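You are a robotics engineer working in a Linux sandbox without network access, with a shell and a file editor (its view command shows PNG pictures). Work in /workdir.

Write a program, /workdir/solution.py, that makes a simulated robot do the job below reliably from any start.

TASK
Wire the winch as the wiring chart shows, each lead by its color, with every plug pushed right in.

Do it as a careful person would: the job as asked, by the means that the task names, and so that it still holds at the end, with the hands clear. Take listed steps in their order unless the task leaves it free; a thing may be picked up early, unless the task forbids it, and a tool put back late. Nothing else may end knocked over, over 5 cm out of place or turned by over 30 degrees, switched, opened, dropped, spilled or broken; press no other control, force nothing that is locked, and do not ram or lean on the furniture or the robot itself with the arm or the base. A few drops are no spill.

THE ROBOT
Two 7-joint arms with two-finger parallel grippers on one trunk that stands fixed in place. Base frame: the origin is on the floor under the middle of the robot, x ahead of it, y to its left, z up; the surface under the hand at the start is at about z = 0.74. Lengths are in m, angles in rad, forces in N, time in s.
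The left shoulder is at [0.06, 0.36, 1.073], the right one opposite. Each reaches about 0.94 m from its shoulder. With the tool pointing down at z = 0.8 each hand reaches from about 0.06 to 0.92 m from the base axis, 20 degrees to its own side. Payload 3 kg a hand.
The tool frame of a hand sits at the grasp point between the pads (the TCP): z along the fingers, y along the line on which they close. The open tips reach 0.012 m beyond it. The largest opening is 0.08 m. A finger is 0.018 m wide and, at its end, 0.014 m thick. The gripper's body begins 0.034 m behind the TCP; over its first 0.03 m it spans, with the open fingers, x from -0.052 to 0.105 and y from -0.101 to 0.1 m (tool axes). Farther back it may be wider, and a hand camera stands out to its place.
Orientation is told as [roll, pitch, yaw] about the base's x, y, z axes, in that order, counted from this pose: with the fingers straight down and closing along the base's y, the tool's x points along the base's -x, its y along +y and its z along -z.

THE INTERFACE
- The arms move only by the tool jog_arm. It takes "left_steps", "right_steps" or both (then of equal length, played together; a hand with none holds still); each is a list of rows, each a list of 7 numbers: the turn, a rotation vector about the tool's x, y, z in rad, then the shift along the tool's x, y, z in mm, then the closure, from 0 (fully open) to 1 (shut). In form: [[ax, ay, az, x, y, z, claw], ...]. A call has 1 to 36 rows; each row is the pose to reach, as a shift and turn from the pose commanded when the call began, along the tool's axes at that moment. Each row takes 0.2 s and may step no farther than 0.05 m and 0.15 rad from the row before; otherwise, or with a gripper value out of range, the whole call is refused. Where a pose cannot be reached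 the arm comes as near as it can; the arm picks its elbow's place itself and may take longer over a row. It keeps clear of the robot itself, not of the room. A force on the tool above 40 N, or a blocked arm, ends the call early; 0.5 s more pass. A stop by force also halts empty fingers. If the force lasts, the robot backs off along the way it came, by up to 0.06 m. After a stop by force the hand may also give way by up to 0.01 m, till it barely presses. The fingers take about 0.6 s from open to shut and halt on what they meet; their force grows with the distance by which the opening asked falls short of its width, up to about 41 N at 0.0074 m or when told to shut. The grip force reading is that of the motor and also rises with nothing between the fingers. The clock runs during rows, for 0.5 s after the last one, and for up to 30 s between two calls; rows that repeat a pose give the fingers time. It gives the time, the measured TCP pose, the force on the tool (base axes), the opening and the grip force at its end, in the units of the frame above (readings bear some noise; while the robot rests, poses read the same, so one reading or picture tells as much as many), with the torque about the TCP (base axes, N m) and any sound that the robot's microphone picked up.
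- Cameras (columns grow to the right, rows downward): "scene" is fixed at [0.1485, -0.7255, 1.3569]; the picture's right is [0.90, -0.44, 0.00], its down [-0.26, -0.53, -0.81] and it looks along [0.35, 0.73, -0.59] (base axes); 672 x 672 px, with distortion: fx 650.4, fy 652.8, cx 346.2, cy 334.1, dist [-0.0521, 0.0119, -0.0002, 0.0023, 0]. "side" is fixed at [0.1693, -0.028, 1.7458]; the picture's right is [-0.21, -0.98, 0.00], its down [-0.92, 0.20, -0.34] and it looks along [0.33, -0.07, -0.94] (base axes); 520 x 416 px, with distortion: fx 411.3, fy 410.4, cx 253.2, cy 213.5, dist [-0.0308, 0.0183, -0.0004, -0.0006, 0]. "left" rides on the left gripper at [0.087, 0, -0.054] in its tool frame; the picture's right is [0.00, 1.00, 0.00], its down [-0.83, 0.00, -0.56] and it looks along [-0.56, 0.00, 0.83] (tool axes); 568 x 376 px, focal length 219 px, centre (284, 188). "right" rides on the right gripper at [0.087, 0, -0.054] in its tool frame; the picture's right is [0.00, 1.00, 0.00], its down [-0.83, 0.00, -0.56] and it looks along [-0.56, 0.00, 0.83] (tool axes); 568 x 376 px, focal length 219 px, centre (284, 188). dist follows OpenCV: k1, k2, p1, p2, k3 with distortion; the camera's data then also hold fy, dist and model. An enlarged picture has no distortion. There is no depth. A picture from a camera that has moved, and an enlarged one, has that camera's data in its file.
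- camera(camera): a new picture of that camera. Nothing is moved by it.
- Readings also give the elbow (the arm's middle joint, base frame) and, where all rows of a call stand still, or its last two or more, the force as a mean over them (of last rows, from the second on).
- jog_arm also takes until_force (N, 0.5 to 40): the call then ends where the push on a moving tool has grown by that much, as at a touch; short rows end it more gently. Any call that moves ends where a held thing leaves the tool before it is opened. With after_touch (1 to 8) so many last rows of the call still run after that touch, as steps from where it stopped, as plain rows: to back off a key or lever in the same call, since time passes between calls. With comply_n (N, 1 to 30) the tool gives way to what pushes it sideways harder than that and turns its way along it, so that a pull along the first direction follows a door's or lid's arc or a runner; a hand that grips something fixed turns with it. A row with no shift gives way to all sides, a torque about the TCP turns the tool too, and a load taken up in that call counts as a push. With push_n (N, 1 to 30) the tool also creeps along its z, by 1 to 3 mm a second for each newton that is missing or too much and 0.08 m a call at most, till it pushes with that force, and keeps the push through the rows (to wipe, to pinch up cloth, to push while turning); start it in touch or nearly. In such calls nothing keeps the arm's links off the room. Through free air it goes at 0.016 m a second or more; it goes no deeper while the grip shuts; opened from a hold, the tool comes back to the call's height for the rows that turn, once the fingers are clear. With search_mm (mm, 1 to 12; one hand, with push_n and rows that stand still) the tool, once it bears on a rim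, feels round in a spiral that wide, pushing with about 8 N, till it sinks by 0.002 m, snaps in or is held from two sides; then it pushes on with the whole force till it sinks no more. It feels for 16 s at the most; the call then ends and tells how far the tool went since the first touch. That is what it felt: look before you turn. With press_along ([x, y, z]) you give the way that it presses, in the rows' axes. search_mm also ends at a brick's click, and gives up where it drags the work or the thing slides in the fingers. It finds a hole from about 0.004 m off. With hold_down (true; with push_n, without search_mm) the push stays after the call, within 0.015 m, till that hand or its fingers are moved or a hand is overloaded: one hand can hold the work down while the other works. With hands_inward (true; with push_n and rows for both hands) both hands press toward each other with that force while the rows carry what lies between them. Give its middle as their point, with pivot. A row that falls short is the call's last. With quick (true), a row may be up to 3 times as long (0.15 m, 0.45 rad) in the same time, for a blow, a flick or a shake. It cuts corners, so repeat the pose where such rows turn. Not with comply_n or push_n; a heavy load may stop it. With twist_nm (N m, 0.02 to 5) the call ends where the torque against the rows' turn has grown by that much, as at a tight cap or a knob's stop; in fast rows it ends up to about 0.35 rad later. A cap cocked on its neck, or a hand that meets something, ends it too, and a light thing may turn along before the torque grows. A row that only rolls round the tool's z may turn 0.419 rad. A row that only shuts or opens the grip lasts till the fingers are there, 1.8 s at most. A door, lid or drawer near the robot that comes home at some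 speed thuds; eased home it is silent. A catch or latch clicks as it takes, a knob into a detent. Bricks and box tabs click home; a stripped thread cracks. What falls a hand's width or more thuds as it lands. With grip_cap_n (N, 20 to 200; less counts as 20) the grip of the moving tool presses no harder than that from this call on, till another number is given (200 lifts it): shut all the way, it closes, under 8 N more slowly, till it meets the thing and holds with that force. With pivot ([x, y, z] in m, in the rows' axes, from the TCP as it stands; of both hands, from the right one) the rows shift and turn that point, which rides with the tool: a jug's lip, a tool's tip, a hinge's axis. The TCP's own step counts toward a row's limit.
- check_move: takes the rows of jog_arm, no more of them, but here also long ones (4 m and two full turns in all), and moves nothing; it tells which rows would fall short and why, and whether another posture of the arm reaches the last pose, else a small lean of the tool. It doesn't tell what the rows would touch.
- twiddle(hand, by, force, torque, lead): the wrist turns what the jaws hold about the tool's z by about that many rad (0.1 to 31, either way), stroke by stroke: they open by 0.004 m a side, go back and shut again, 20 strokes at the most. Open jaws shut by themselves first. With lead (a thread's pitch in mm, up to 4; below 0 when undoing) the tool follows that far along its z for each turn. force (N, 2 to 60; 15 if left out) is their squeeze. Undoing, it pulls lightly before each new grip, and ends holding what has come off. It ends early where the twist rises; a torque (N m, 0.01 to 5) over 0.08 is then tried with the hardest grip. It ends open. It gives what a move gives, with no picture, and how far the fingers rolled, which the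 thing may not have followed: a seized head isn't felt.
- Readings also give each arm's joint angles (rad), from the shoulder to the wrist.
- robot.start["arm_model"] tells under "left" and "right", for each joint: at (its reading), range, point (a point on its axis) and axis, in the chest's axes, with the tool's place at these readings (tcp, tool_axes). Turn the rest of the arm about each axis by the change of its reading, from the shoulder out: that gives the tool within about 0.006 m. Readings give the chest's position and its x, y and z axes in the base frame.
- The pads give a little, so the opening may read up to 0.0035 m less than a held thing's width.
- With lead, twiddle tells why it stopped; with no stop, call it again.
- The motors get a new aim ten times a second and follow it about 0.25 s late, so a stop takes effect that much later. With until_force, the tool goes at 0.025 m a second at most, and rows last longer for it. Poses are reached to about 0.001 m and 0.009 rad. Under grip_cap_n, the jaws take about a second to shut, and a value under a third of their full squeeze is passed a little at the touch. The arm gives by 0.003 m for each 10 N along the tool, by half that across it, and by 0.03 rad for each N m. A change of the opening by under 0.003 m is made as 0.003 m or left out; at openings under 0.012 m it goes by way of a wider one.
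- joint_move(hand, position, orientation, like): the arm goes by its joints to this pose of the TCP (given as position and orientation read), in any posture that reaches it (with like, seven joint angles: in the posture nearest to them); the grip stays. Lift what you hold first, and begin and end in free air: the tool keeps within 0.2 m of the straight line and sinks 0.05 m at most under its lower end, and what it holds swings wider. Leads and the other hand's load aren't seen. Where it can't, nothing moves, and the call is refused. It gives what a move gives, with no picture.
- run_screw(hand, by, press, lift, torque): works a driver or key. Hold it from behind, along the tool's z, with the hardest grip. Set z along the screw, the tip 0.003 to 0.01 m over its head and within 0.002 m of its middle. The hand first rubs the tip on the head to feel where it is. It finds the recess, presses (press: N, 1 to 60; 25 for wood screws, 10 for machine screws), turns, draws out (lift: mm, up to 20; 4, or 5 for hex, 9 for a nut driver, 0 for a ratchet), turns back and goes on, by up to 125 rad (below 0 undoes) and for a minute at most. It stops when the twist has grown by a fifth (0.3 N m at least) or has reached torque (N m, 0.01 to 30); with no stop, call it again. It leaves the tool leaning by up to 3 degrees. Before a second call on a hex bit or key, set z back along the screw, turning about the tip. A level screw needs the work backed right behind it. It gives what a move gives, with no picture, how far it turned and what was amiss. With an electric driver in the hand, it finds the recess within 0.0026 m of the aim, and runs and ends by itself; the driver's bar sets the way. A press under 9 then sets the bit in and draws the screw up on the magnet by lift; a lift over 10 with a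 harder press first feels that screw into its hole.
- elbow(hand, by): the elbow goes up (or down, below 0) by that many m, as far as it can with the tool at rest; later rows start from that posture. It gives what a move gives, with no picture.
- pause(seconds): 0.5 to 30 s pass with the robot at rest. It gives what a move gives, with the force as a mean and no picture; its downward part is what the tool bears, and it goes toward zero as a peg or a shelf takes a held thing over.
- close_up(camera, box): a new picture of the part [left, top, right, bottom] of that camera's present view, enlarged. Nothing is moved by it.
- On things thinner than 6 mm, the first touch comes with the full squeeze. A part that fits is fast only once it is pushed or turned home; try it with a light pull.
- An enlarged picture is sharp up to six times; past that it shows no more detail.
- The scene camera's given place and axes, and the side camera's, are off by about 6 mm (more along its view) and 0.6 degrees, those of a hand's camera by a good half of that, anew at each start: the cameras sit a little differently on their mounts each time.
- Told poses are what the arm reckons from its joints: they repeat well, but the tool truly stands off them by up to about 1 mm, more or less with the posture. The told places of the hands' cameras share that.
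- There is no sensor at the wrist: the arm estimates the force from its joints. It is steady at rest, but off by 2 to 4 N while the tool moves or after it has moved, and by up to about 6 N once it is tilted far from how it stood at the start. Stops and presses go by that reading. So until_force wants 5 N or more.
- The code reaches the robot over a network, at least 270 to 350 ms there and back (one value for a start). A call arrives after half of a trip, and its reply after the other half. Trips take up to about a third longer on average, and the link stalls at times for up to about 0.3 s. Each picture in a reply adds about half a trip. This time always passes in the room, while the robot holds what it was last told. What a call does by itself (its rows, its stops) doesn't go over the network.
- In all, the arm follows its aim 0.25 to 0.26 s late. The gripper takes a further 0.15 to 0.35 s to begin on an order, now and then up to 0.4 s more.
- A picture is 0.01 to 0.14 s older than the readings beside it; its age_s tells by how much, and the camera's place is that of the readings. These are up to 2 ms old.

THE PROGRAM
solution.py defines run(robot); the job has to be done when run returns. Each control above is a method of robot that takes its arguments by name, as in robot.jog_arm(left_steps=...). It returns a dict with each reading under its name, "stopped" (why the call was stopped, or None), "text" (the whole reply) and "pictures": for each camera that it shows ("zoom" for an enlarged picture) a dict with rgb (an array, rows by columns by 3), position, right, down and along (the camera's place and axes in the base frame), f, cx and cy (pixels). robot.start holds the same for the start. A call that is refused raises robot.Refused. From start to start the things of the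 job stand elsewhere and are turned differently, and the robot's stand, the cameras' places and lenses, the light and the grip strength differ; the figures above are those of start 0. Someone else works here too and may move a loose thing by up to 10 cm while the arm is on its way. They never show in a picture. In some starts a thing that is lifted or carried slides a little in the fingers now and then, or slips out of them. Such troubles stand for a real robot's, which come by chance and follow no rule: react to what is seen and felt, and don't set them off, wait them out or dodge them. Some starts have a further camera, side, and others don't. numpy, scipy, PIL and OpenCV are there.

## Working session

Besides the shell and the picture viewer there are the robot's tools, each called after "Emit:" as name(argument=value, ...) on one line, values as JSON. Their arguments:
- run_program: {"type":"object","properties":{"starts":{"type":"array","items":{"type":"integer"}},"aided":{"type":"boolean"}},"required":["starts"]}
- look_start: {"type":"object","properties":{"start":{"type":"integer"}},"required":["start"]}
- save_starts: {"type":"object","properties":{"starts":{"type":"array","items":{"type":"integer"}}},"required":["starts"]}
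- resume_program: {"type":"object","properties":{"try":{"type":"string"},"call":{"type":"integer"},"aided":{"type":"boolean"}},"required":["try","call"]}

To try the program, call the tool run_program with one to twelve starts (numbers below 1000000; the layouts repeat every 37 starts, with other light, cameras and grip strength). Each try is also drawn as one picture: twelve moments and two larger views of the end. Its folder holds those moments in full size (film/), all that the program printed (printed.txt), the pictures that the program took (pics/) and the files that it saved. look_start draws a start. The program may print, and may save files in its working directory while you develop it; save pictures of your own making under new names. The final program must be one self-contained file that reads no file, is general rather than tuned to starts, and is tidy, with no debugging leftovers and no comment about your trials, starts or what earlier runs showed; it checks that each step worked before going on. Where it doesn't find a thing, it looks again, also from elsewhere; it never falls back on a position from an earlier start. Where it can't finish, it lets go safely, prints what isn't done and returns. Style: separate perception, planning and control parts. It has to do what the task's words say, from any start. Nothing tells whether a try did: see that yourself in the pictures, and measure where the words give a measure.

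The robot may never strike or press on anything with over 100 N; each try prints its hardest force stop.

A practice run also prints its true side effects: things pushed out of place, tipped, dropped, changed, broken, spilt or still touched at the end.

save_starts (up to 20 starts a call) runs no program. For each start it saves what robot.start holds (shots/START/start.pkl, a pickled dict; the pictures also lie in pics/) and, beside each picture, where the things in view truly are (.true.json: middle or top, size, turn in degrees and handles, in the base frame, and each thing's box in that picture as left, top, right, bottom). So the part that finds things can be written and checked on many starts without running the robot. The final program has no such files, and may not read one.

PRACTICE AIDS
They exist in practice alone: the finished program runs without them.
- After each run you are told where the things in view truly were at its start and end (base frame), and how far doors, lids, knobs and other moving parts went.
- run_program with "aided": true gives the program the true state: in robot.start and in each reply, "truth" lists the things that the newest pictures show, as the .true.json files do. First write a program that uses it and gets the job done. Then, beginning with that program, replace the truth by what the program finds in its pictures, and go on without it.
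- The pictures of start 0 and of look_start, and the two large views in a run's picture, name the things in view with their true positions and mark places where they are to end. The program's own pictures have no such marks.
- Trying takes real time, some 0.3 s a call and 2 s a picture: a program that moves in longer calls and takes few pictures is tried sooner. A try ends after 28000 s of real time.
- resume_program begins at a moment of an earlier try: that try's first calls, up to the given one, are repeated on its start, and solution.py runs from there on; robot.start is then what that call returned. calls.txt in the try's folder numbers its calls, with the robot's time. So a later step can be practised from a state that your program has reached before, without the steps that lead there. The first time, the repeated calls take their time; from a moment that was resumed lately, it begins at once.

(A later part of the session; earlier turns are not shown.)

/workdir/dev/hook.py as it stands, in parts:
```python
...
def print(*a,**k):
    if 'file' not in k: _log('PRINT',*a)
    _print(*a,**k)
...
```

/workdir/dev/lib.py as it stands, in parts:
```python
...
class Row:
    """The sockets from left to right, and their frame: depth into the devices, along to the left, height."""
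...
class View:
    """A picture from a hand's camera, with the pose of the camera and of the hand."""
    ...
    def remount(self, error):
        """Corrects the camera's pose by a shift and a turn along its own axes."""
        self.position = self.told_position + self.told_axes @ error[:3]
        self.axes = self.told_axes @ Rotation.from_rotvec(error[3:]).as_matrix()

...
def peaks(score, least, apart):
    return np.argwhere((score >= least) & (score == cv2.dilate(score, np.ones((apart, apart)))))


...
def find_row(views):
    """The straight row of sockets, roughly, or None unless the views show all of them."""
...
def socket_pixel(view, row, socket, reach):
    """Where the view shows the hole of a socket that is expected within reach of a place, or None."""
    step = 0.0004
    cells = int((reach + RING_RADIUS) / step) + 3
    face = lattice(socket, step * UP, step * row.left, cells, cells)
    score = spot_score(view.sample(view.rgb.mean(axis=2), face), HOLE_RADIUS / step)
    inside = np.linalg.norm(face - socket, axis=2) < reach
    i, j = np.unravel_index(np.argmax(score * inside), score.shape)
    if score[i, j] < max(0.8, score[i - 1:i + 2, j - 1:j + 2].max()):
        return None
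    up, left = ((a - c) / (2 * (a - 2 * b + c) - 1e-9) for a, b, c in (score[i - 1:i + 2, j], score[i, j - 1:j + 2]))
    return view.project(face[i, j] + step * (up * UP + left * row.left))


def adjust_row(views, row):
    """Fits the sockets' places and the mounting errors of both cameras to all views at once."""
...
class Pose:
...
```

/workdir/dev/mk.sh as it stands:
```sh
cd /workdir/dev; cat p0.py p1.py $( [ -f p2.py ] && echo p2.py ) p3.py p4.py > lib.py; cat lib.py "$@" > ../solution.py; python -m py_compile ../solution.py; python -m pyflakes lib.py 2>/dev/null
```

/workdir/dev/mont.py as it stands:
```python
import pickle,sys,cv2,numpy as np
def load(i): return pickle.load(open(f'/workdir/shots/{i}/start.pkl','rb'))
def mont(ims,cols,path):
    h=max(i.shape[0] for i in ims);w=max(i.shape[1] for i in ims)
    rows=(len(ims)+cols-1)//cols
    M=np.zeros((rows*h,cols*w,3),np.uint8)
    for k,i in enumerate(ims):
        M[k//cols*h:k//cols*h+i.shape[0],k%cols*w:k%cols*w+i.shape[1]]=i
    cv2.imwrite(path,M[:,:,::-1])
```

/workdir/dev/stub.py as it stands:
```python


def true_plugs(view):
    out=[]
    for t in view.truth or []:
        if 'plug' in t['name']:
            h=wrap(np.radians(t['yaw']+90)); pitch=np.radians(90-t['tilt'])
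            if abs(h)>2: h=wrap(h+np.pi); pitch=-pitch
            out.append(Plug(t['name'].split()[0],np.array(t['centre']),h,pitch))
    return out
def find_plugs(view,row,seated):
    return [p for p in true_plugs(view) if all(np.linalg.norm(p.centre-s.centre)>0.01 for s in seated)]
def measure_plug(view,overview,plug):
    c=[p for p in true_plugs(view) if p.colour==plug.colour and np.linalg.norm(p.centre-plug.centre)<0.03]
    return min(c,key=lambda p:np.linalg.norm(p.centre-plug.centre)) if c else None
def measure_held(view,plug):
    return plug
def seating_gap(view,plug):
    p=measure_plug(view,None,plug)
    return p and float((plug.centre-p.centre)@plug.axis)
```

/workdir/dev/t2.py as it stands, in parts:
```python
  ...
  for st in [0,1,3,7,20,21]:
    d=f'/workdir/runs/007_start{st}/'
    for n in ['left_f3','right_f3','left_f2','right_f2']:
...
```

```bash
cd /workdir/dev; python - <<'E'
s=open('p1.py').read()
s=s.replace('''    inside = np.linalg.norm(face - socket, axis=2) < reach
    i, j = np.unravel_index(np.argmax(score * inside), score.shape)
    if score[i, j] < max(0.8, score[i - 1:i + 2, j - 1:j + 2].max()):
        return None
''','''    spots = [(i, j) for i, j in peaks(score, 0.8, 9) if np.linalg.norm(face[i, j] - socket) < reach]
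    if not spots:
        return None
    i, j = max(spots, key=lambda cell: score[cell])
''')
open('p1.py','w').write(s)
E
sh mk.sh stub.py hook.py
cat > dv.py <<'E'
from lib import *
import pickle,glob,time,os
from mont import mont
np.set_printoptions(precision=4,suppress=True,linewidth=220)
def loadv(path):
    p=pickle.load(open(path,'rb'));v=View(p,p['hand'],Pose(*p['tool']),p['opening']);v.remount(p['mount']);v.truth=p['truth'];v.points=p['points']
    v.row=p['row'] and Row(*p['row']);v.home=p['home'];v.name=path.split('runs/')[-1][:-4];return v
def views(pat): return [loadv(f) for f in sorted(glob.glob('/workdir/runs/'+pat+'.pkl'))]
def img(v): return np.ascontiguousarray(v.rgb.astype(np.uint8))
def label(im,t): cv2.putText(im,t,(4,14),cv2.FONT_HERSHEY_SIMPLEX,0.45,(255,0,255),1,cv2.LINE_AA); return im
E
python - <<'E'
from dv import *
for st in(0,1):
    V=views(f'008_start{st}/v*');t=time.time();row=find_row(V[:4]);r,m=adjust_row(V,row);print(time.time()-t,r.heading,r.sockets.T,m)
    print([sum(socket_pixel(v,r,s,0.004) is not None for v in V) for s in r.sockets],[sum(socket_pixel(v,r,s,0.004) is not None for s in r.sockets) for v in V])
mont([img(v) for v in V],4,'/workdir/v/a.png')
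E
cat ../runs/008_start1/log.txt | cut -c1-200 | head -30
```

```text
3.1127004623413086 -0.000576050318708391 [[ 0.6402  0.64    0.64    0.6398  0.6399  0.6399  0.6399  0.6399  0.6398  0.6397]
 [ 0.2948  0.193   0.1371  0.0403 -0.0047 -0.0496 -0.0946 -0.1395 -0.2385 -0.2905]
 [ 0.7833  0.7832  0.7832  0.7832  0.7831  0.7831  0.7831  0.783   0.783   0.783 ]] {'left': array([ 0.0008, -0.0002,  0.0012,  0.0026,  0.0038,  0.0011]), 'right': array([ 0.001 , -0.0011, -0.0031, -0.0011,  0.0052,  0.0009])}
[5, 5, 5, 7, 6, 5, 7, 6, 5, 5] [4, 1, 1, 6, 5, 5, 7, 10, 7, 10]
3.3477628231048584 0.0012431847420953815 [[ 0.7891  0.7893  0.7894  0.7896  0.7896  0.7897  0.7897  0.7897  0.7898  0.7899]
 [ 0.4942  0.3923  0.3364  0.2395  0.1946  0.1496  0.1046  0.0596 -0.0391 -0.091 ]
 [ 0.7818  0.7818  0.7818  0.7819  0.7819  0.7819  0.782   0.782   0.7822  0.7823]] {'left': array([-0.0022, -0.0028,  0.0021,  0.0079,  0.0008, -0.0048]), 'right': array([ 0.0018, -0.0019, -0.0013, -0.0004, -0.0048, -0.0004])}
[5, 5, 5, 7, 7, 8, 8, 5, 6, 6] [7, 3, 0, 5, 7, 6, 7, 10, 7, 10]
1 jog3 l t 1.4 [0.4799, 0.2802, 1.0198] [-0.003, -0.302, 0.003] w 0.0801 F [2.3, -2.9, 0.0] q [0.07, -0.42, 0.14, 2.74, -0.0, 0.52, 0.21] real 2 
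2 look v002_survey f=584
3 look v003_survey f=587
4 jog6 r t 4.5 [0.479, -0.28, 1.0195] [0.004, -0.302, 0.004] w 0.0801 F [-0.3, 1.1, -2.2] q [0.19, -0.42, 0.01, 2.75, -0.1, 0.52, 0.27] real 3 
5 look v005_survey f=584
6 look v006_survey f=590
    find_row 1.5s <Row -0.0072 [0.8015 0.1836 0.782 ] [0.502, 0.3976, 0.3392, 0.2401, 0.1939, 0.1478, 0.1024, 0.0564, -0.0453, -0.0979]> 
7 jog6 l t 9.3 [0.6431, 0.4148, 0.9595] [-0.002, -0.148, -0.506] w 0.0801 F [0.6, -2.2, 0.3] q [0.01, 0.2, -0.12, 2.15, 0.18, 0.68, -0.74] real 4 
8 look v008_survey f=508
9 jog5 r t 12.0 [0.6379, -0.2653, 0.9598] [0.0, -0.147, 0.499] w 0.0801 F [-0.9, 1.0, -1.4] q [0.25, 0.19, -0.09, 2.17, 0.11, 0.65, -0.43] real 2 
10 look v010_survey f=699
11 jm r t 17.1 [0.6, -0.015, 0.9004] [0.002, 1.101, 3.135] w 0.0801 F [-1.5, 1.0, -1.5] q [-0.5, 1.02, 1.24, 2.22, -2.44, 1.31, -1.06] real 6 
12 look v012_survey f=369
13 jm r t 19.3 [0.5601, 0.0354, 1.0005] [0.007, 1.394, 3.142] w 0.0801 F [-1.3, 0.6, -1.5] q [-0.34, 0.71, 1.28, 2.27, -2.37, 1.46, -0.89] real 2 
14 look v014_survey f=325
    read_chart 0.2s [green, red, black, green, black, red, blue, yellow, yellow, blue] 
15 jm r t 23.8 [0.5053, -0.2822, 1.0252] [-0.052, 0.948, 2.946] w 0.0801 F [2.0, 0.6, -2.0] q [-1.94, 0.77, 2.09, 2.79, -2.06, 0.78, -1.29] real 6 
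16 jm r t 26.7 [0.4501, -0.6, 1.0495] [-0.002, 0.499, 2.84] w 0.0801 F [-0.3, 2.8, -2.4] q [-2.53, 1.04, 1.96, 2.63, -1.25, 0.84, -2.6] real 5 
17 jm l t 31.5 [0.6017, 0.1644, 0.9] [0.007, 1.098, 3.14] w 0.0801 F [1.5, -3.9, -5.1] q [-0.88, 0.75, 1.23, 2.43, -2.57, 1.0, -0.91] real 6 
18 look v018_survey f=366
19 jm l t 33.7 [0.561, 0.1151, 1.0002] [0.009, 1.4, -3.138] w 0.0801 F [3.0, -6.7, -3.1] q [-0.97, 0.63, 1.55, 2.58, -2.56, 1.29, -0.82] real 2 
20 look v020_survey f=271
Traceback (most recent call last):
  File "solution.py", line 924, in run
    try: _run(robot)
         ~~~~^^^^^^^
  File "solution.py", line 843, in run
    job.work()
    ~~~~~~~~^^
  File "solution.py", line 824, in work
```

```bash
cd /workdir/dev; ls -la; cat mk.sh; cat p0.py; cat p1.py
```

```text
total 172
drwxr-xr-x 2 agent agent  4096 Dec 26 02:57 .
drwxr-xr-x 9 agent agent  4096 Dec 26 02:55 ..
-rw-r--r-- 1 agent agent  2519 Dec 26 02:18 base.py
-rw-r--r-- 1 agent agent   655 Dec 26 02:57 dv.py
-rw-r--r-- 1 agent agent   944 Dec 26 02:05 e1.py
-rw-r--r-- 1 agent agent  2082 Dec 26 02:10 e2.py
-rw-r--r-- 1 agent agent  1553 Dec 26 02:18 e3.py
-rw-r--r-- 1 agent agent  2272 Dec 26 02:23 e4.py
-rw-r--r-- 1 agent agent  1087 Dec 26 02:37 e5.py
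-rw-r--r-- 1 agent agent  1234 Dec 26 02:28 geo.py
-rw-r--r-- 1 agent agent  3276 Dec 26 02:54 hook.py
-rw-r--r-- 1 agent agent  2316 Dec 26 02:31 kin.py
-rw-r--r-- 1 agent agent   711 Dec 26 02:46 lay.json
-rw-r--r-- 1 agent agent 40022 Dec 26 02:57 lib.py
-rw-r--r-- 1 agent agent  3937 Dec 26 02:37 m1.py
-rw-r--r-- 1 agent agent   196 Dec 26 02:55 mk.sh
-rw-r--r-- 1 agent agent   415 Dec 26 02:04 mont.py
-rw-r--r-- 1 agent agent  2341 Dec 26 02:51 p0.py
-rw-r--r-- 1 agent agent  8066 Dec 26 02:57 p1.py
-rw-r--r-- 1 agent agent 12517 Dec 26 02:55 p3.py
-rw-r--r-- 1 agent agent 17098 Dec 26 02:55 p4.py
-rw-r--r-- 1 agent agent   855 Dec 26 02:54 stub.py
-rw-r--r-- 1 agent agent  4398 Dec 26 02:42 t1.py
-rw-r--r-- 1 agent agent  1568 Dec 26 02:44 t2.py
-rw-r--r-- 1 agent agent   947 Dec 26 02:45 t3.py
cd /workdir/dev; cat p0.py p1.py $( [ -f p2.py ] && echo p2.py ) p3.py p4.py > lib.py; cat lib.py "$@" > ../solution.py; python -m py_compile ../solution.py; python -m pyflakes lib.py 2>/dev/null
"""Wire the winch: read the chart, then plug each coloured lead into its two sockets.

Three parts: perception (pictures to sockets, wiring and plugs), planning (order of the work,
grasps, postures and clearance) and control (arm moves, each followed by a check).
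Lengths are in metres, angles in radians, forces in newtons.
"""
from dataclasses import dataclass, replace

import cv2
import numpy as np
from scipy.optimize import least_squares, minimize
from scipy.spatial.transform import Rotation

UP = np.array([0.0, 0.0, 1.0])
TABLE_Z = 0.74
COLOURS = ("red", "yellow", "green", "blue", "black")

# A socket: its height, and the radii of its dark hole and of the pale ring round it.
SOCKET_Z = TABLE_Z + 0.042
HOLE_RADIUS, RING_RADIUS = 0.0033, 0.0082

# A plug along its axis, from its middle: end of the boot, barrel from heel to collar, tip of the pin.
BOOT, HEEL, COLLAR, TIP = -0.036, -0.025, 0.006, 0.036
BARREL_RADIUS, PIN_RADIUS = 0.0072, 0.0025
LYING_Z = TABLE_Z + BARREL_RADIUS


def unit(vector):
    return vector / np.linalg.norm(vector, axis=-1, keepdims=True)


def direction(heading, pitch=0.0):
    return np.array([np.cos(heading) * np.cos(pitch), np.sin(heading) * np.cos(pitch), np.sin(pitch)])


def wrap(angle):
    return (angle + np.pi) % (2 * np.pi) - np.pi


@dataclass
class Plug:
    colour: str
    centre: np.ndarray
    heading: float
    pitch: float = 0.0
    score: float = 0.0

    @property
    def axis(self):
        return direction(self.heading, self.pitch)

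    def at(self, distance):
        return self.centre + np.multiply.outer(distance, self.axis)


class Row:
    """The sockets from left to right, and their frame: depth into the devices, along to the left, height."""

    def __init__(self, sockets, heading):
        self.heading = heading
        self.inward = direction(heading)
        self.left = np.cross(UP, self.inward)
        self.sockets = sockets[np.argsort(-sockets @ self.left)]
        self.origin = sockets.mean(axis=0) * [1, 1, 0]
        self.places = self.along(self.sockets)

    def depth(self, points):
        return (points - self.origin) @ self.inward

    def along(self, points):
        return (points - self.origin) @ self.left

    def point(self, depth, along, height):
        return self.origin + depth * self.inward + along * self.left + height * UP


# ---------------------------------------------------------------------------------------------
# Perception
# ---------------------------------------------------------------------------------------------

HUES = {"red": 0, "yellow": 48, "green": 130, "blue": 218}


class View:
    """A picture from a hand's camera, with the pose of the camera and of the hand."""

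    def __init__(self, picture, hand, tool, opening):
        self.hand, self.tool, self.opening = hand, tool, opening
        self.rgb = np.asarray(picture["rgb"], np.float32)
        self.focal, self.middle = picture["f"], np.array([picture["cx"], picture["cy"]])
        self.told_position = np.array(picture["position"])
        self.told_axes = np.array([picture["right"], picture["down"], picture["along"]]).T
        self.remount(np.zeros(6))

    def remount(self, error):
        """Corrects the camera's pose by a shift and a turn along its own axes."""
        self.position = self.told_position + self.told_axes @ error[:3]
        self.axes = self.told_axes @ Rotation.from_rotvec(error[3:]).as_matrix()

    def project(self, points):
        seen = (points - self.position) @ self.axes
        return self.middle + self.focal * seen[..., :2] / np.maximum(seen[..., 2:], 1e-3)

    def at_height(self, pixel, height):
        ray = self.axes @ np.append((pixel - self.middle) / self.focal, 1.0)
        return self.position + ray * (height - self.position[2]) / ray[2]

    def sample(self, image, points):
        """The image's values where the points (rows x columns x 3) show; NaN outside of it."""
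        pixels = (self.project(points) - 0.5).astype(np.float32)
        return cv2.remap(image, pixels, None, cv2.INTER_LINEAR,
                         borderMode=cv2.BORDER_CONSTANT, borderValue=(np.nan,) * 4)


def lattice(middle, row_step, column_step, rows, columns):
    return (middle + np.arange(-rows, rows + 1)[:, None, None] * row_step
            + np.arange(-columns, columns + 1)[None, :, None] * column_step)


def peaks(score, least, apart):
    return np.argwhere((score >= least) & (score == cv2.dilate(score, np.ones((apart, apart)))))


def spot_score(grey, radius):
    """Correlation with a dark spot of this radius (pixels) on a pale ground, as a socket shows it."""
    outer = radius * RING_RADIUS / HOLE_RADIUS
    span = np.arange(-np.ceil(outer), np.ceil(outer) + 1)
    distance = np.hypot(*np.meshgrid(span, span))
    weight = (distance <= outer) / np.sum(distance <= outer)
    shape = np.clip((distance / radius - 1) / 0.6, -0.5, 0.5)
    shape -= np.sum(shape * weight)
    shape /= np.sqrt(np.sum(shape ** 2 * weight))
    unseen = cv2.filter2D(np.isnan(grey).astype(np.float32), -1, weight) > 1e-4
    grey = np.nan_to_num(grey)
    variance = cv2.filter2D(grey ** 2, -1, weight) - cv2.filter2D(grey, -1, weight) ** 2
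    score = cv2.filter2D(grey, -1, shape * weight) / np.sqrt(np.abs(variance) + 64)
    return np.where(unseen, np.float32(0), score)


def socket_candidates(view):
    """Places where the view shows a socket's ring, taken to be at the sockets' height."""
    grey, step = view.rgb.mean(axis=2), 0.001
    for ahead in np.arange(0.45, 1.0, 0.03):
        face = lattice(np.array([ahead, view.position[1], SOCKET_Z]), step * UP, np.array([0, step, 0]), 35, 500)
        for cell in peaks(spot_score(view.sample(grey, face), HOLE_RADIUS / step), 0.8, 9):
            place = view.at_height(view.project(face[tuple(cell)]), SOCKET_Z)
            if abs(place[0] - ahead) < 0.02:
                yield place


def find_row(views):
    """The straight row of sockets, roughly, or None unless the views show all of them."""
    found = np.array([place for view in views for place in socket_candidates(view)])
    best = []
    for first in found:
        for second in found[found[:, 1] > first[1] + 0.15]:
            inward = np.cross(unit(second - first), UP)
            members = []
            for place in found[np.abs((found - first) @ inward) < 0.015]:
                if all(np.linalg.norm(place - other) > 0.028 for other in members):
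                    members.append(place)
            best = max(best, members, key=len)
    if len(best) != 2 * len(COLOURS):
        return None
    best = np.array(best)
    return Row(best, -np.arctan(np.polyfit(best[:, 1], best[:, 0], 1)[0]))


def socket_pixel(view, row, socket, reach):
    """Where the view shows the hole of a socket that is expected within reach of a place, or None."""
    step = 0.0004
    cells = int((reach + RING_RADIUS) / step) + 3
    face = lattice(socket, step * UP, step * row.left, cells, cells)
    score = spot_score(view.sample(view.rgb.mean(axis=2), face), HOLE_RADIUS / step)
    spots = [(i, j) for i, j in peaks(score, 0.8, 9) if np.linalg.norm(face[i, j] - socket) < reach]
    if not spots:
        return None
    i, j = max(spots, key=lambda cell: score[cell])
    up, left = ((a - c) / (2 * (a - 2 * b + c) - 1e-9) for a, b, c in (score[i - 1:i + 2, j], score[i, j - 1:j + 2]))
    return view.project(face[i, j] + step * (up * UP + left * row.left))


def adjust_row(views, row):
    """Fits the sockets' places and the mounting errors of both cameras to all views at once."""
    mounts = np.zeros(12)
    spread = np.tile([0.003] * 3 + [0.006] * 3, 2)
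    for reach in (0.018, 0.005):
        sightings = [(view, index, pixel) for view in views for index, socket in enumerate(row.sockets)
                     if (pixel := socket_pixel(view, row, socket, reach)) is not None]

        def misfit(values):
            heading, sockets = values[12], values[13:].reshape(-1, 3)
            for view in views:
                view.remount(values[:6] if view.hand == "left" else values[6:12])
            misses = [(view.project(sockets[index]) - pixel) / view.focal
                      * np.linalg.norm(sockets[index] - view.position) for view, index, pixel in sightings]
            off_line = (sockets - sockets.mean(axis=0)) @ np.array([direction(heading), UP]).T
            return np.r_[np.ravel(misses) / 0.0005, off_line.ravel() / 0.0003, values[:12] / spread,
                         (sockets - row.sockets).ravel() / 0.02]

        values = least_squares(misfit, np.r_[mounts, row.heading, row.sockets.ravel()],
                               loss="soft_l1", x_scale=0.001).x
        misfit(values)
        mounts, row = values[:12], Row(values[13:].reshape(-1, 3), values[12])
    return row, {"left": mounts[:6], "right": mounts[6:]}


def colour_name(rgb):
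    """The name of a colour that is given as a share of white."""
    hue, saturation, value = cv2.cvtColor(np.float32(rgb).reshape(1, 1, 3), cv2.COLOR_RGB2HSV)[0, 0]
    if saturation * value < 0.15:
        return "black"
    return min(HUES, key=lambda name: abs(wrap(np.radians(hue - HUES[name]))))


def read_chart(view, row):
    """The colour that the chart gives each socket, or None. Its terminal dots are spaced like the sockets."""
    shares = (row.places - row.places[0]) / (row.places[-1] - row.places[0])
    lines = []
    for radius in (3, 4, 5.5, 7.5):
        score = spot_score(view.rgb.min(axis=2), radius)
        near = cv2.dilate(score, np.ones((3, 3)))
        dots = peaks(score, 0.65, 7)
        for first in dots:
            drop, width = (dots - first).T
            for last in dots[(width > 25 * radius) & (np.abs(drop) < 0.1 * width)]:
                line = np.rint(first + shares[:, None] * (last - first)).astype(int)
                lines.append((near[tuple(line.T)].min(), int(2 * radius), line))
    for score, margin, line in sorted(lines, key=lambda entry: -entry[0]):
        if score < 0.55:
            break
        names = []
        for i, j in line:
            ink, paper = (cv2.getRectSubPix(view.rgb, (size, size), (float(j), float(i))).reshape(-1, 3)
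                          for size in (3, 2 * margin + 1))
            names.append(colour_name(np.median(ink, axis=0) / np.percentile(paper, 70, axis=0)))
        if all(names.count(colour) == 2 for colour in COLOURS):
            return names
    return None
```

```bash
cd /workdir/dev; cat p3.py
```

```text
# ---------------------------------------------------------------------------------------------
# Planning
# ---------------------------------------------------------------------------------------------

FINGERS_DOWN = np.diag([-1.0, 1.0, -1.0])
LEANS = (0.5, 0.65)         # leans of the fingers at which the camera clears the devices' tops
HOLD_BACK = 0.016           # the TCP lies this far behind a held plug's middle
HOVER = 0.09                # height over a plug from which it is measured
DEVICES_TOP = TABLE_Z + 0.115
LYING_DEPTH = -0.13         # where plugs are laid down, in front of the devices
DRAG_Z = TABLE_Z + 0.075    # carried at this height, a plug draws the rest of its lead over the table
HANG_Z = TABLE_Z + 0.45     # carried at this height, the lead hangs clear of the others
TRAIL = 0.13                # how far a lead's free plug trails beside the other


def attitude(heading, lean, camera_ahead=True):
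    """Tool axes with the fingers leaning toward the heading, and the camera ahead of or behind them."""
    axes = Rotation.from_euler("xyz", [0, -lean, heading]).as_matrix() @ FINGERS_DOWN
    return axes * [-1, -1, 1] if camera_ahead else axes


@dataclass
class Pose:
    position: np.ndarray
    axes: np.ndarray

    def shifted(self, shift):
        return Pose(self.position + shift, self.axes)

    def at_height(self, height):
        return self.shifted((height - self.position[2]) * UP)

    def path_to(self, goal, longest_step, longest_turn):
        """Evenly spaced poses on the straight way to the goal, the goal included."""
        shift = goal.position - self.position
        turn = Rotation.from_matrix(self.axes.T @ goal.axes).as_rotvec()
        count = int(max(np.linalg.norm(shift) / longest_step, np.linalg.norm(turn) / longest_turn)) + 1
        return [Pose(self.position + share * shift, self.axes @ Rotation.from_rotvec(share * turn).as_matrix())
                for share in np.arange(1, count + 1) / count]


@dataclass
class Grip:
    """How a hand holds a level plug: the fingers' lean, and the TCP's place behind its middle and over its axis."""
    lean: float
    back: float
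    above: float

    @staticmethod
    def from_table(lean):
        """The grip that results with the fingertips down on the table."""
        return Grip(lean, HOLD_BACK, 0.012 * np.cos(lean) + 0.009 * np.sin(lean) - BARREL_RADIUS)

    def pose(self, centre, heading):
        return Pose(centre - self.back * direction(heading) + self.above * UP, attitude(heading, self.lean))


class Kinematics:
    """One arm's geometry, to choose postures with the elbow swung out and the wrist far from straight."""

    def __init__(self, start, hand):
        model, chest = start["arm_model"][hand], np.array(start["chest position"])
        self.side = 1 if hand == "left" else -1
        self.readings, self.limits = np.array(model["at"]), np.array(model["range"])
        self.pivots, self.hinges = np.array(model["point"]) + chest, unit(np.array(model["axis"]))
        self.tool = Pose(np.array(model["tcp"]) + chest, np.array(model["tool_axes"]).T)

    def forward(self, joints):
        """The tool's pose, and a point on and the direction of each joint's axis."""
        turns = Rotation.from_rotvec(self.hinges * (joints - self.readings)[:, None]).as_matrix()
        axes, shift, pivots, hinges = np.eye(3), np.zeros(3), [], []
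        for pivot, hinge, turn in zip(self.pivots, self.hinges, turns):
            pivots.append(axes @ pivot + shift)
            hinges.append(axes @ hinge)
            shift, axes = shift + axes @ (pivot - turn @ pivot), axes @ turn
        return Pose(axes @ self.tool.position + shift, axes @ self.tool.axes), np.array(pivots), np.array(hinges)

    def solve(self, goal, swing, joints):
        """Joint angles for the goal with the elbow swung outward by this angle, or None."""
        for _ in range(40):
            tool, pivots, hinges = self.forward(joints)
            line = unit(pivots[4] - pivots[0])
            up = unit(UP - line[2] * line)
            out = self.side * np.cross(up, line)
            high, wide = (pivots[3] - pivots[0]) @ up, (pivots[3] - pivots[0]) @ out
            error = np.r_[goal.position - tool.position,
                          0.3 * Rotation.from_matrix(goal.axes @ tool.axes.T).as_rotvec(),
                          0.1 * (swing - np.arctan2(wide, high))]
            if np.linalg.norm(error) < 3e-4:
                return joints
            swings = np.cross(hinges[:3], pivots[3] - pivots[:3]) @ (high * out - wide * up) / (high ** 2 + wide ** 2)
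            jacobian = np.vstack([np.cross(hinges, tool.position - pivots).T, 0.3 * hinges.T,
                                  np.r_[0.1 * swings, np.zeros(4)]])
            step = jacobian.T @ np.linalg.solve(jacobian @ jacobian.T + 1e-4 * np.eye(7), error)
            joints = np.clip(joints + step * min(1, 0.4 / np.abs(step).max()), *self.limits.T)
        return None

    def posture(self, goal):
        """The most comfortable joint angles for the goal, or None if it is out of reach."""
        offset = goal.position - self.pivots[0]
        bearing = np.arctan2(-self.side * offset[1], offset[0])
        guess = min((np.array([bearing - 0.9, 0.9, 0.9, 2.0, -1.7, 0.6, roll]) for roll in np.linspace(-3.4, 1.8, 9)),
                    key=lambda joints: np.linalg.norm(self.forward(joints)[0].axes - goal.axes))
        best, least = None, np.inf
        for swing in (1.0, 0.7, 1.3):
            joints = self.solve(goal, swing, guess)
            if joints is None:
                continue
            room = np.minimum(joints - self.limits[:, 0], self.limits[:, 1] - joints)
            strain = (10 * np.sum(np.maximum(0, 0.35 - room) ** 2) + 0.3 * (swing - 1.0) ** 2
                      + 4 * max(0, 0.6 - joints[5]) ** 2 + 4 * max(0, 0.7 - joints[1]) ** 2)
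            if room.min() > 0.04 and joints[3] > 0.75 and strain < least:
                best, least = joints, strain
            if least < 0.03:
                break
        return best

    def reaches(self, *poses):
        return all(self.posture(pose) is not None for pose in poses)


def box_points(*spans):
    ticks = [np.linspace(low, high, int((high - low) / 0.008) + 2) for low, high in spans]
    return np.stack(np.meshgrid(*ticks), axis=-1).reshape(-1, 3)


HAND_POINTS = np.vstack([box_points((-0.022, 0.022), (-0.101, 0.101), (-0.06, -0.035)),
                         box_points((-0.032, 0.032), (-0.101, 0.101), (-0.10, -0.06)),
                         box_points((-0.052, -0.029), (-0.03, 0.03), (-0.082, -0.046)),
                         box_points((0.077, 0.105), (-0.018, 0.018), (-0.08, -0.047))])


def finger_points(opening):
    finger = np.vstack([box_points((-0.009, 0.009), (0, 0.014), (-0.008, 0.012)),
                        box_points((-0.01, 0.01), (0.004, 0.026), (-0.034, -0.02))]) + [0, opening / 2, 0]
    return np.vstack([finger, finger * [1, -1, 1]])


def clearance(pose, opening, row, plugs):
    """The least gap between the hand and the devices, the chart behind them or these plugs."""
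    points = pose.position + np.vstack([HAND_POINTS, finger_points(opening)]) @ pose.axes.T
    depth = row.depth(points)
    gap = min(np.maximum(-depth, points[:, 2] - DEVICES_TOP).min(), 0.09 - depth.max())
    for plug in plugs:
        nearest = plug.at(np.clip((points - plug.centre) @ plug.axis, BOOT, TIP))
        radius = np.where((nearest - plug.centre) @ plug.axis > COLLAR, PIN_RADIUS, BARREL_RADIUS)
        gap = min(gap, (np.linalg.norm(points - nearest, axis=1) - radius).min())
    return gap


@dataclass
class Grasp:
    pose: Pose
    opening: float
    grip: Grip


def grasps(plug, row, others):
    """Ways to take a plug that touch nothing else, best first. The fingers turn a plug that they meet askew."""
    options = []
    for rank, lean in enumerate(LEANS + (0.25, 0.0)):
        grip = Grip.from_table(lean)
        for skew in (0.0, 0.25, -0.25, 0.5, -0.5):
            heading = plug.heading + skew
            pose = grip.pose(plug.at(-0.012) + 0.012 * direction(heading), heading)
            for slack in (0.008, 0.004):
                opening = 2 * (BARREL_RADIUS / np.cos(skew) + 0.012 * abs(np.tan(skew)) + slack)
                gap = clearance(pose, opening, row, others)
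                cost = rank ** 2 + 4 * abs(skew) + 200 * (0.008 - slack) + 600 * max(0, 0.006 - gap)
                if gap > 0.001:
                    options.append((cost, Grasp(pose, opening, grip)))
    return [grasp for _, grasp in sorted(options, key=lambda option: option[0])]


def seated_centre(row, index):
    return row.sockets[index] - COLLAR * row.inward


def entry_pose(row, index, grip, gap):
    """The hand's pose with the held plug in line with a socket, and its tip this far in front of it."""
    return grip.pose(row.sockets[index] - (TIP + gap) * row.inward, row.heading)


def work_order(wiring):
    """(colour, socket) for every plug, in an order that keeps the table to the right of the work free.

    Leads go in from left to right, and the first plug of each leaves the second lying to its right.
    Where that is among finished leads, the first plug takes the lead's right-hand socket.
    """
    pairs = {colour: [index for index, name in enumerate(wiring) if name == colour] for colour in COLOURS}
    order, last_used = [], -1
    for colour, (left, right) in sorted(pairs.items(), key=lambda item: item[1][1]):
        order += [(colour, index) for index in ((left, right) if left > last_used else (right, left))]
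        last_used = right
    return order


def parking_places(order, places, row):
    """New places, left of the devices, for the leads that lie where others are to be wired before them."""
    in_the_way, right_end = set(), np.inf
    for colour in dict.fromkeys(colour for colour, _ in order):
        if places[colour] > right_end - 0.03:
            in_the_way.add(colour)
        right_end = min(row.places[index] for name, index in order if name == colour)
    spots = row.places[0] + np.linspace(0.30, 0.15, len(in_the_way))
    return dict(zip(sorted(in_the_way, key=lambda colour: -places[colour]), spots))


def waiting_place(row):
    """Where a lead that is fetched back waits its turn, right of the devices."""
    return row.places[-1] - 0.13


@dataclass
class Errand:
    """Where a plug is wanted: in a socket if there is one, and else on the table at a place along the row."""
    place: float
    socket: int = None
    hanging: bool = False     # the lead has to be lifted over others
    tethered: bool = False    # the lead's other plug is in already


@dataclass
class Transfer:
    """One hand's move with a plug, which ends in front of a socket or else with the plug laid down."""
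    hand: str
    grasp: Grasp
    way: list
    to_socket: bool


def carrying_way(row, grip, start, end, hanging):
    """Poses that take a held plug along the row, low or else high over the other leads."""
    corners = [(start, HANG_Z), (end, HANG_Z)] if hanging else [(start, DRAG_Z)]
    return [grip.pose(row.point(LYING_DEPTH, along, height), row.heading)
            for along, height in corners + [(end, DRAG_Z)]]


def plan_transfer(arms, row, plug, others, errand):
    """The best transfer that does the errand, or else gets as far as one hand can; None if there is none."""
    start = row.along(plug.centre)
    hands = sorted(arms, key=lambda hand: -arms[hand].side * (plug.centre[1] + row.point(0, errand.place, 0)[1]))
    choices = [(hand, grasp) for grasp in grasps(plug, row, others)[:8] for hand in hands
               if arms[hand].reaches(grasp.pose, grasp.pose.shifted(HOVER * UP))]
    for hand, grasp in choices:
        if errand.socket is None or grasp.grip.lean not in LEANS:
            continue
        entry = [entry_pose(row, errand.socket, grasp.grip, gap) for gap in (0.035, -0.04)]
        end = row.places[errand.socket] if errand.tethered else errand.place
        way = carrying_way(row, grasp.grip, start, end, errand.hanging) + entry[:1]
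        if arms[hand].reaches(entry[1], *way):
            return Transfer(hand, grasp, way, True)
    for end in np.linspace(errand.place, start, 2 + int(abs(start - errand.place) / 0.025)):
        for hand, grasp in choices[:3]:
            way = carrying_way(row, grasp.grip, start, end, errand.hanging)
            if arms[hand].reaches(way[-1].at_height(LYING_Z), *way[::-1]):
                return Transfer(hand, grasp, way, False)
    return None
```

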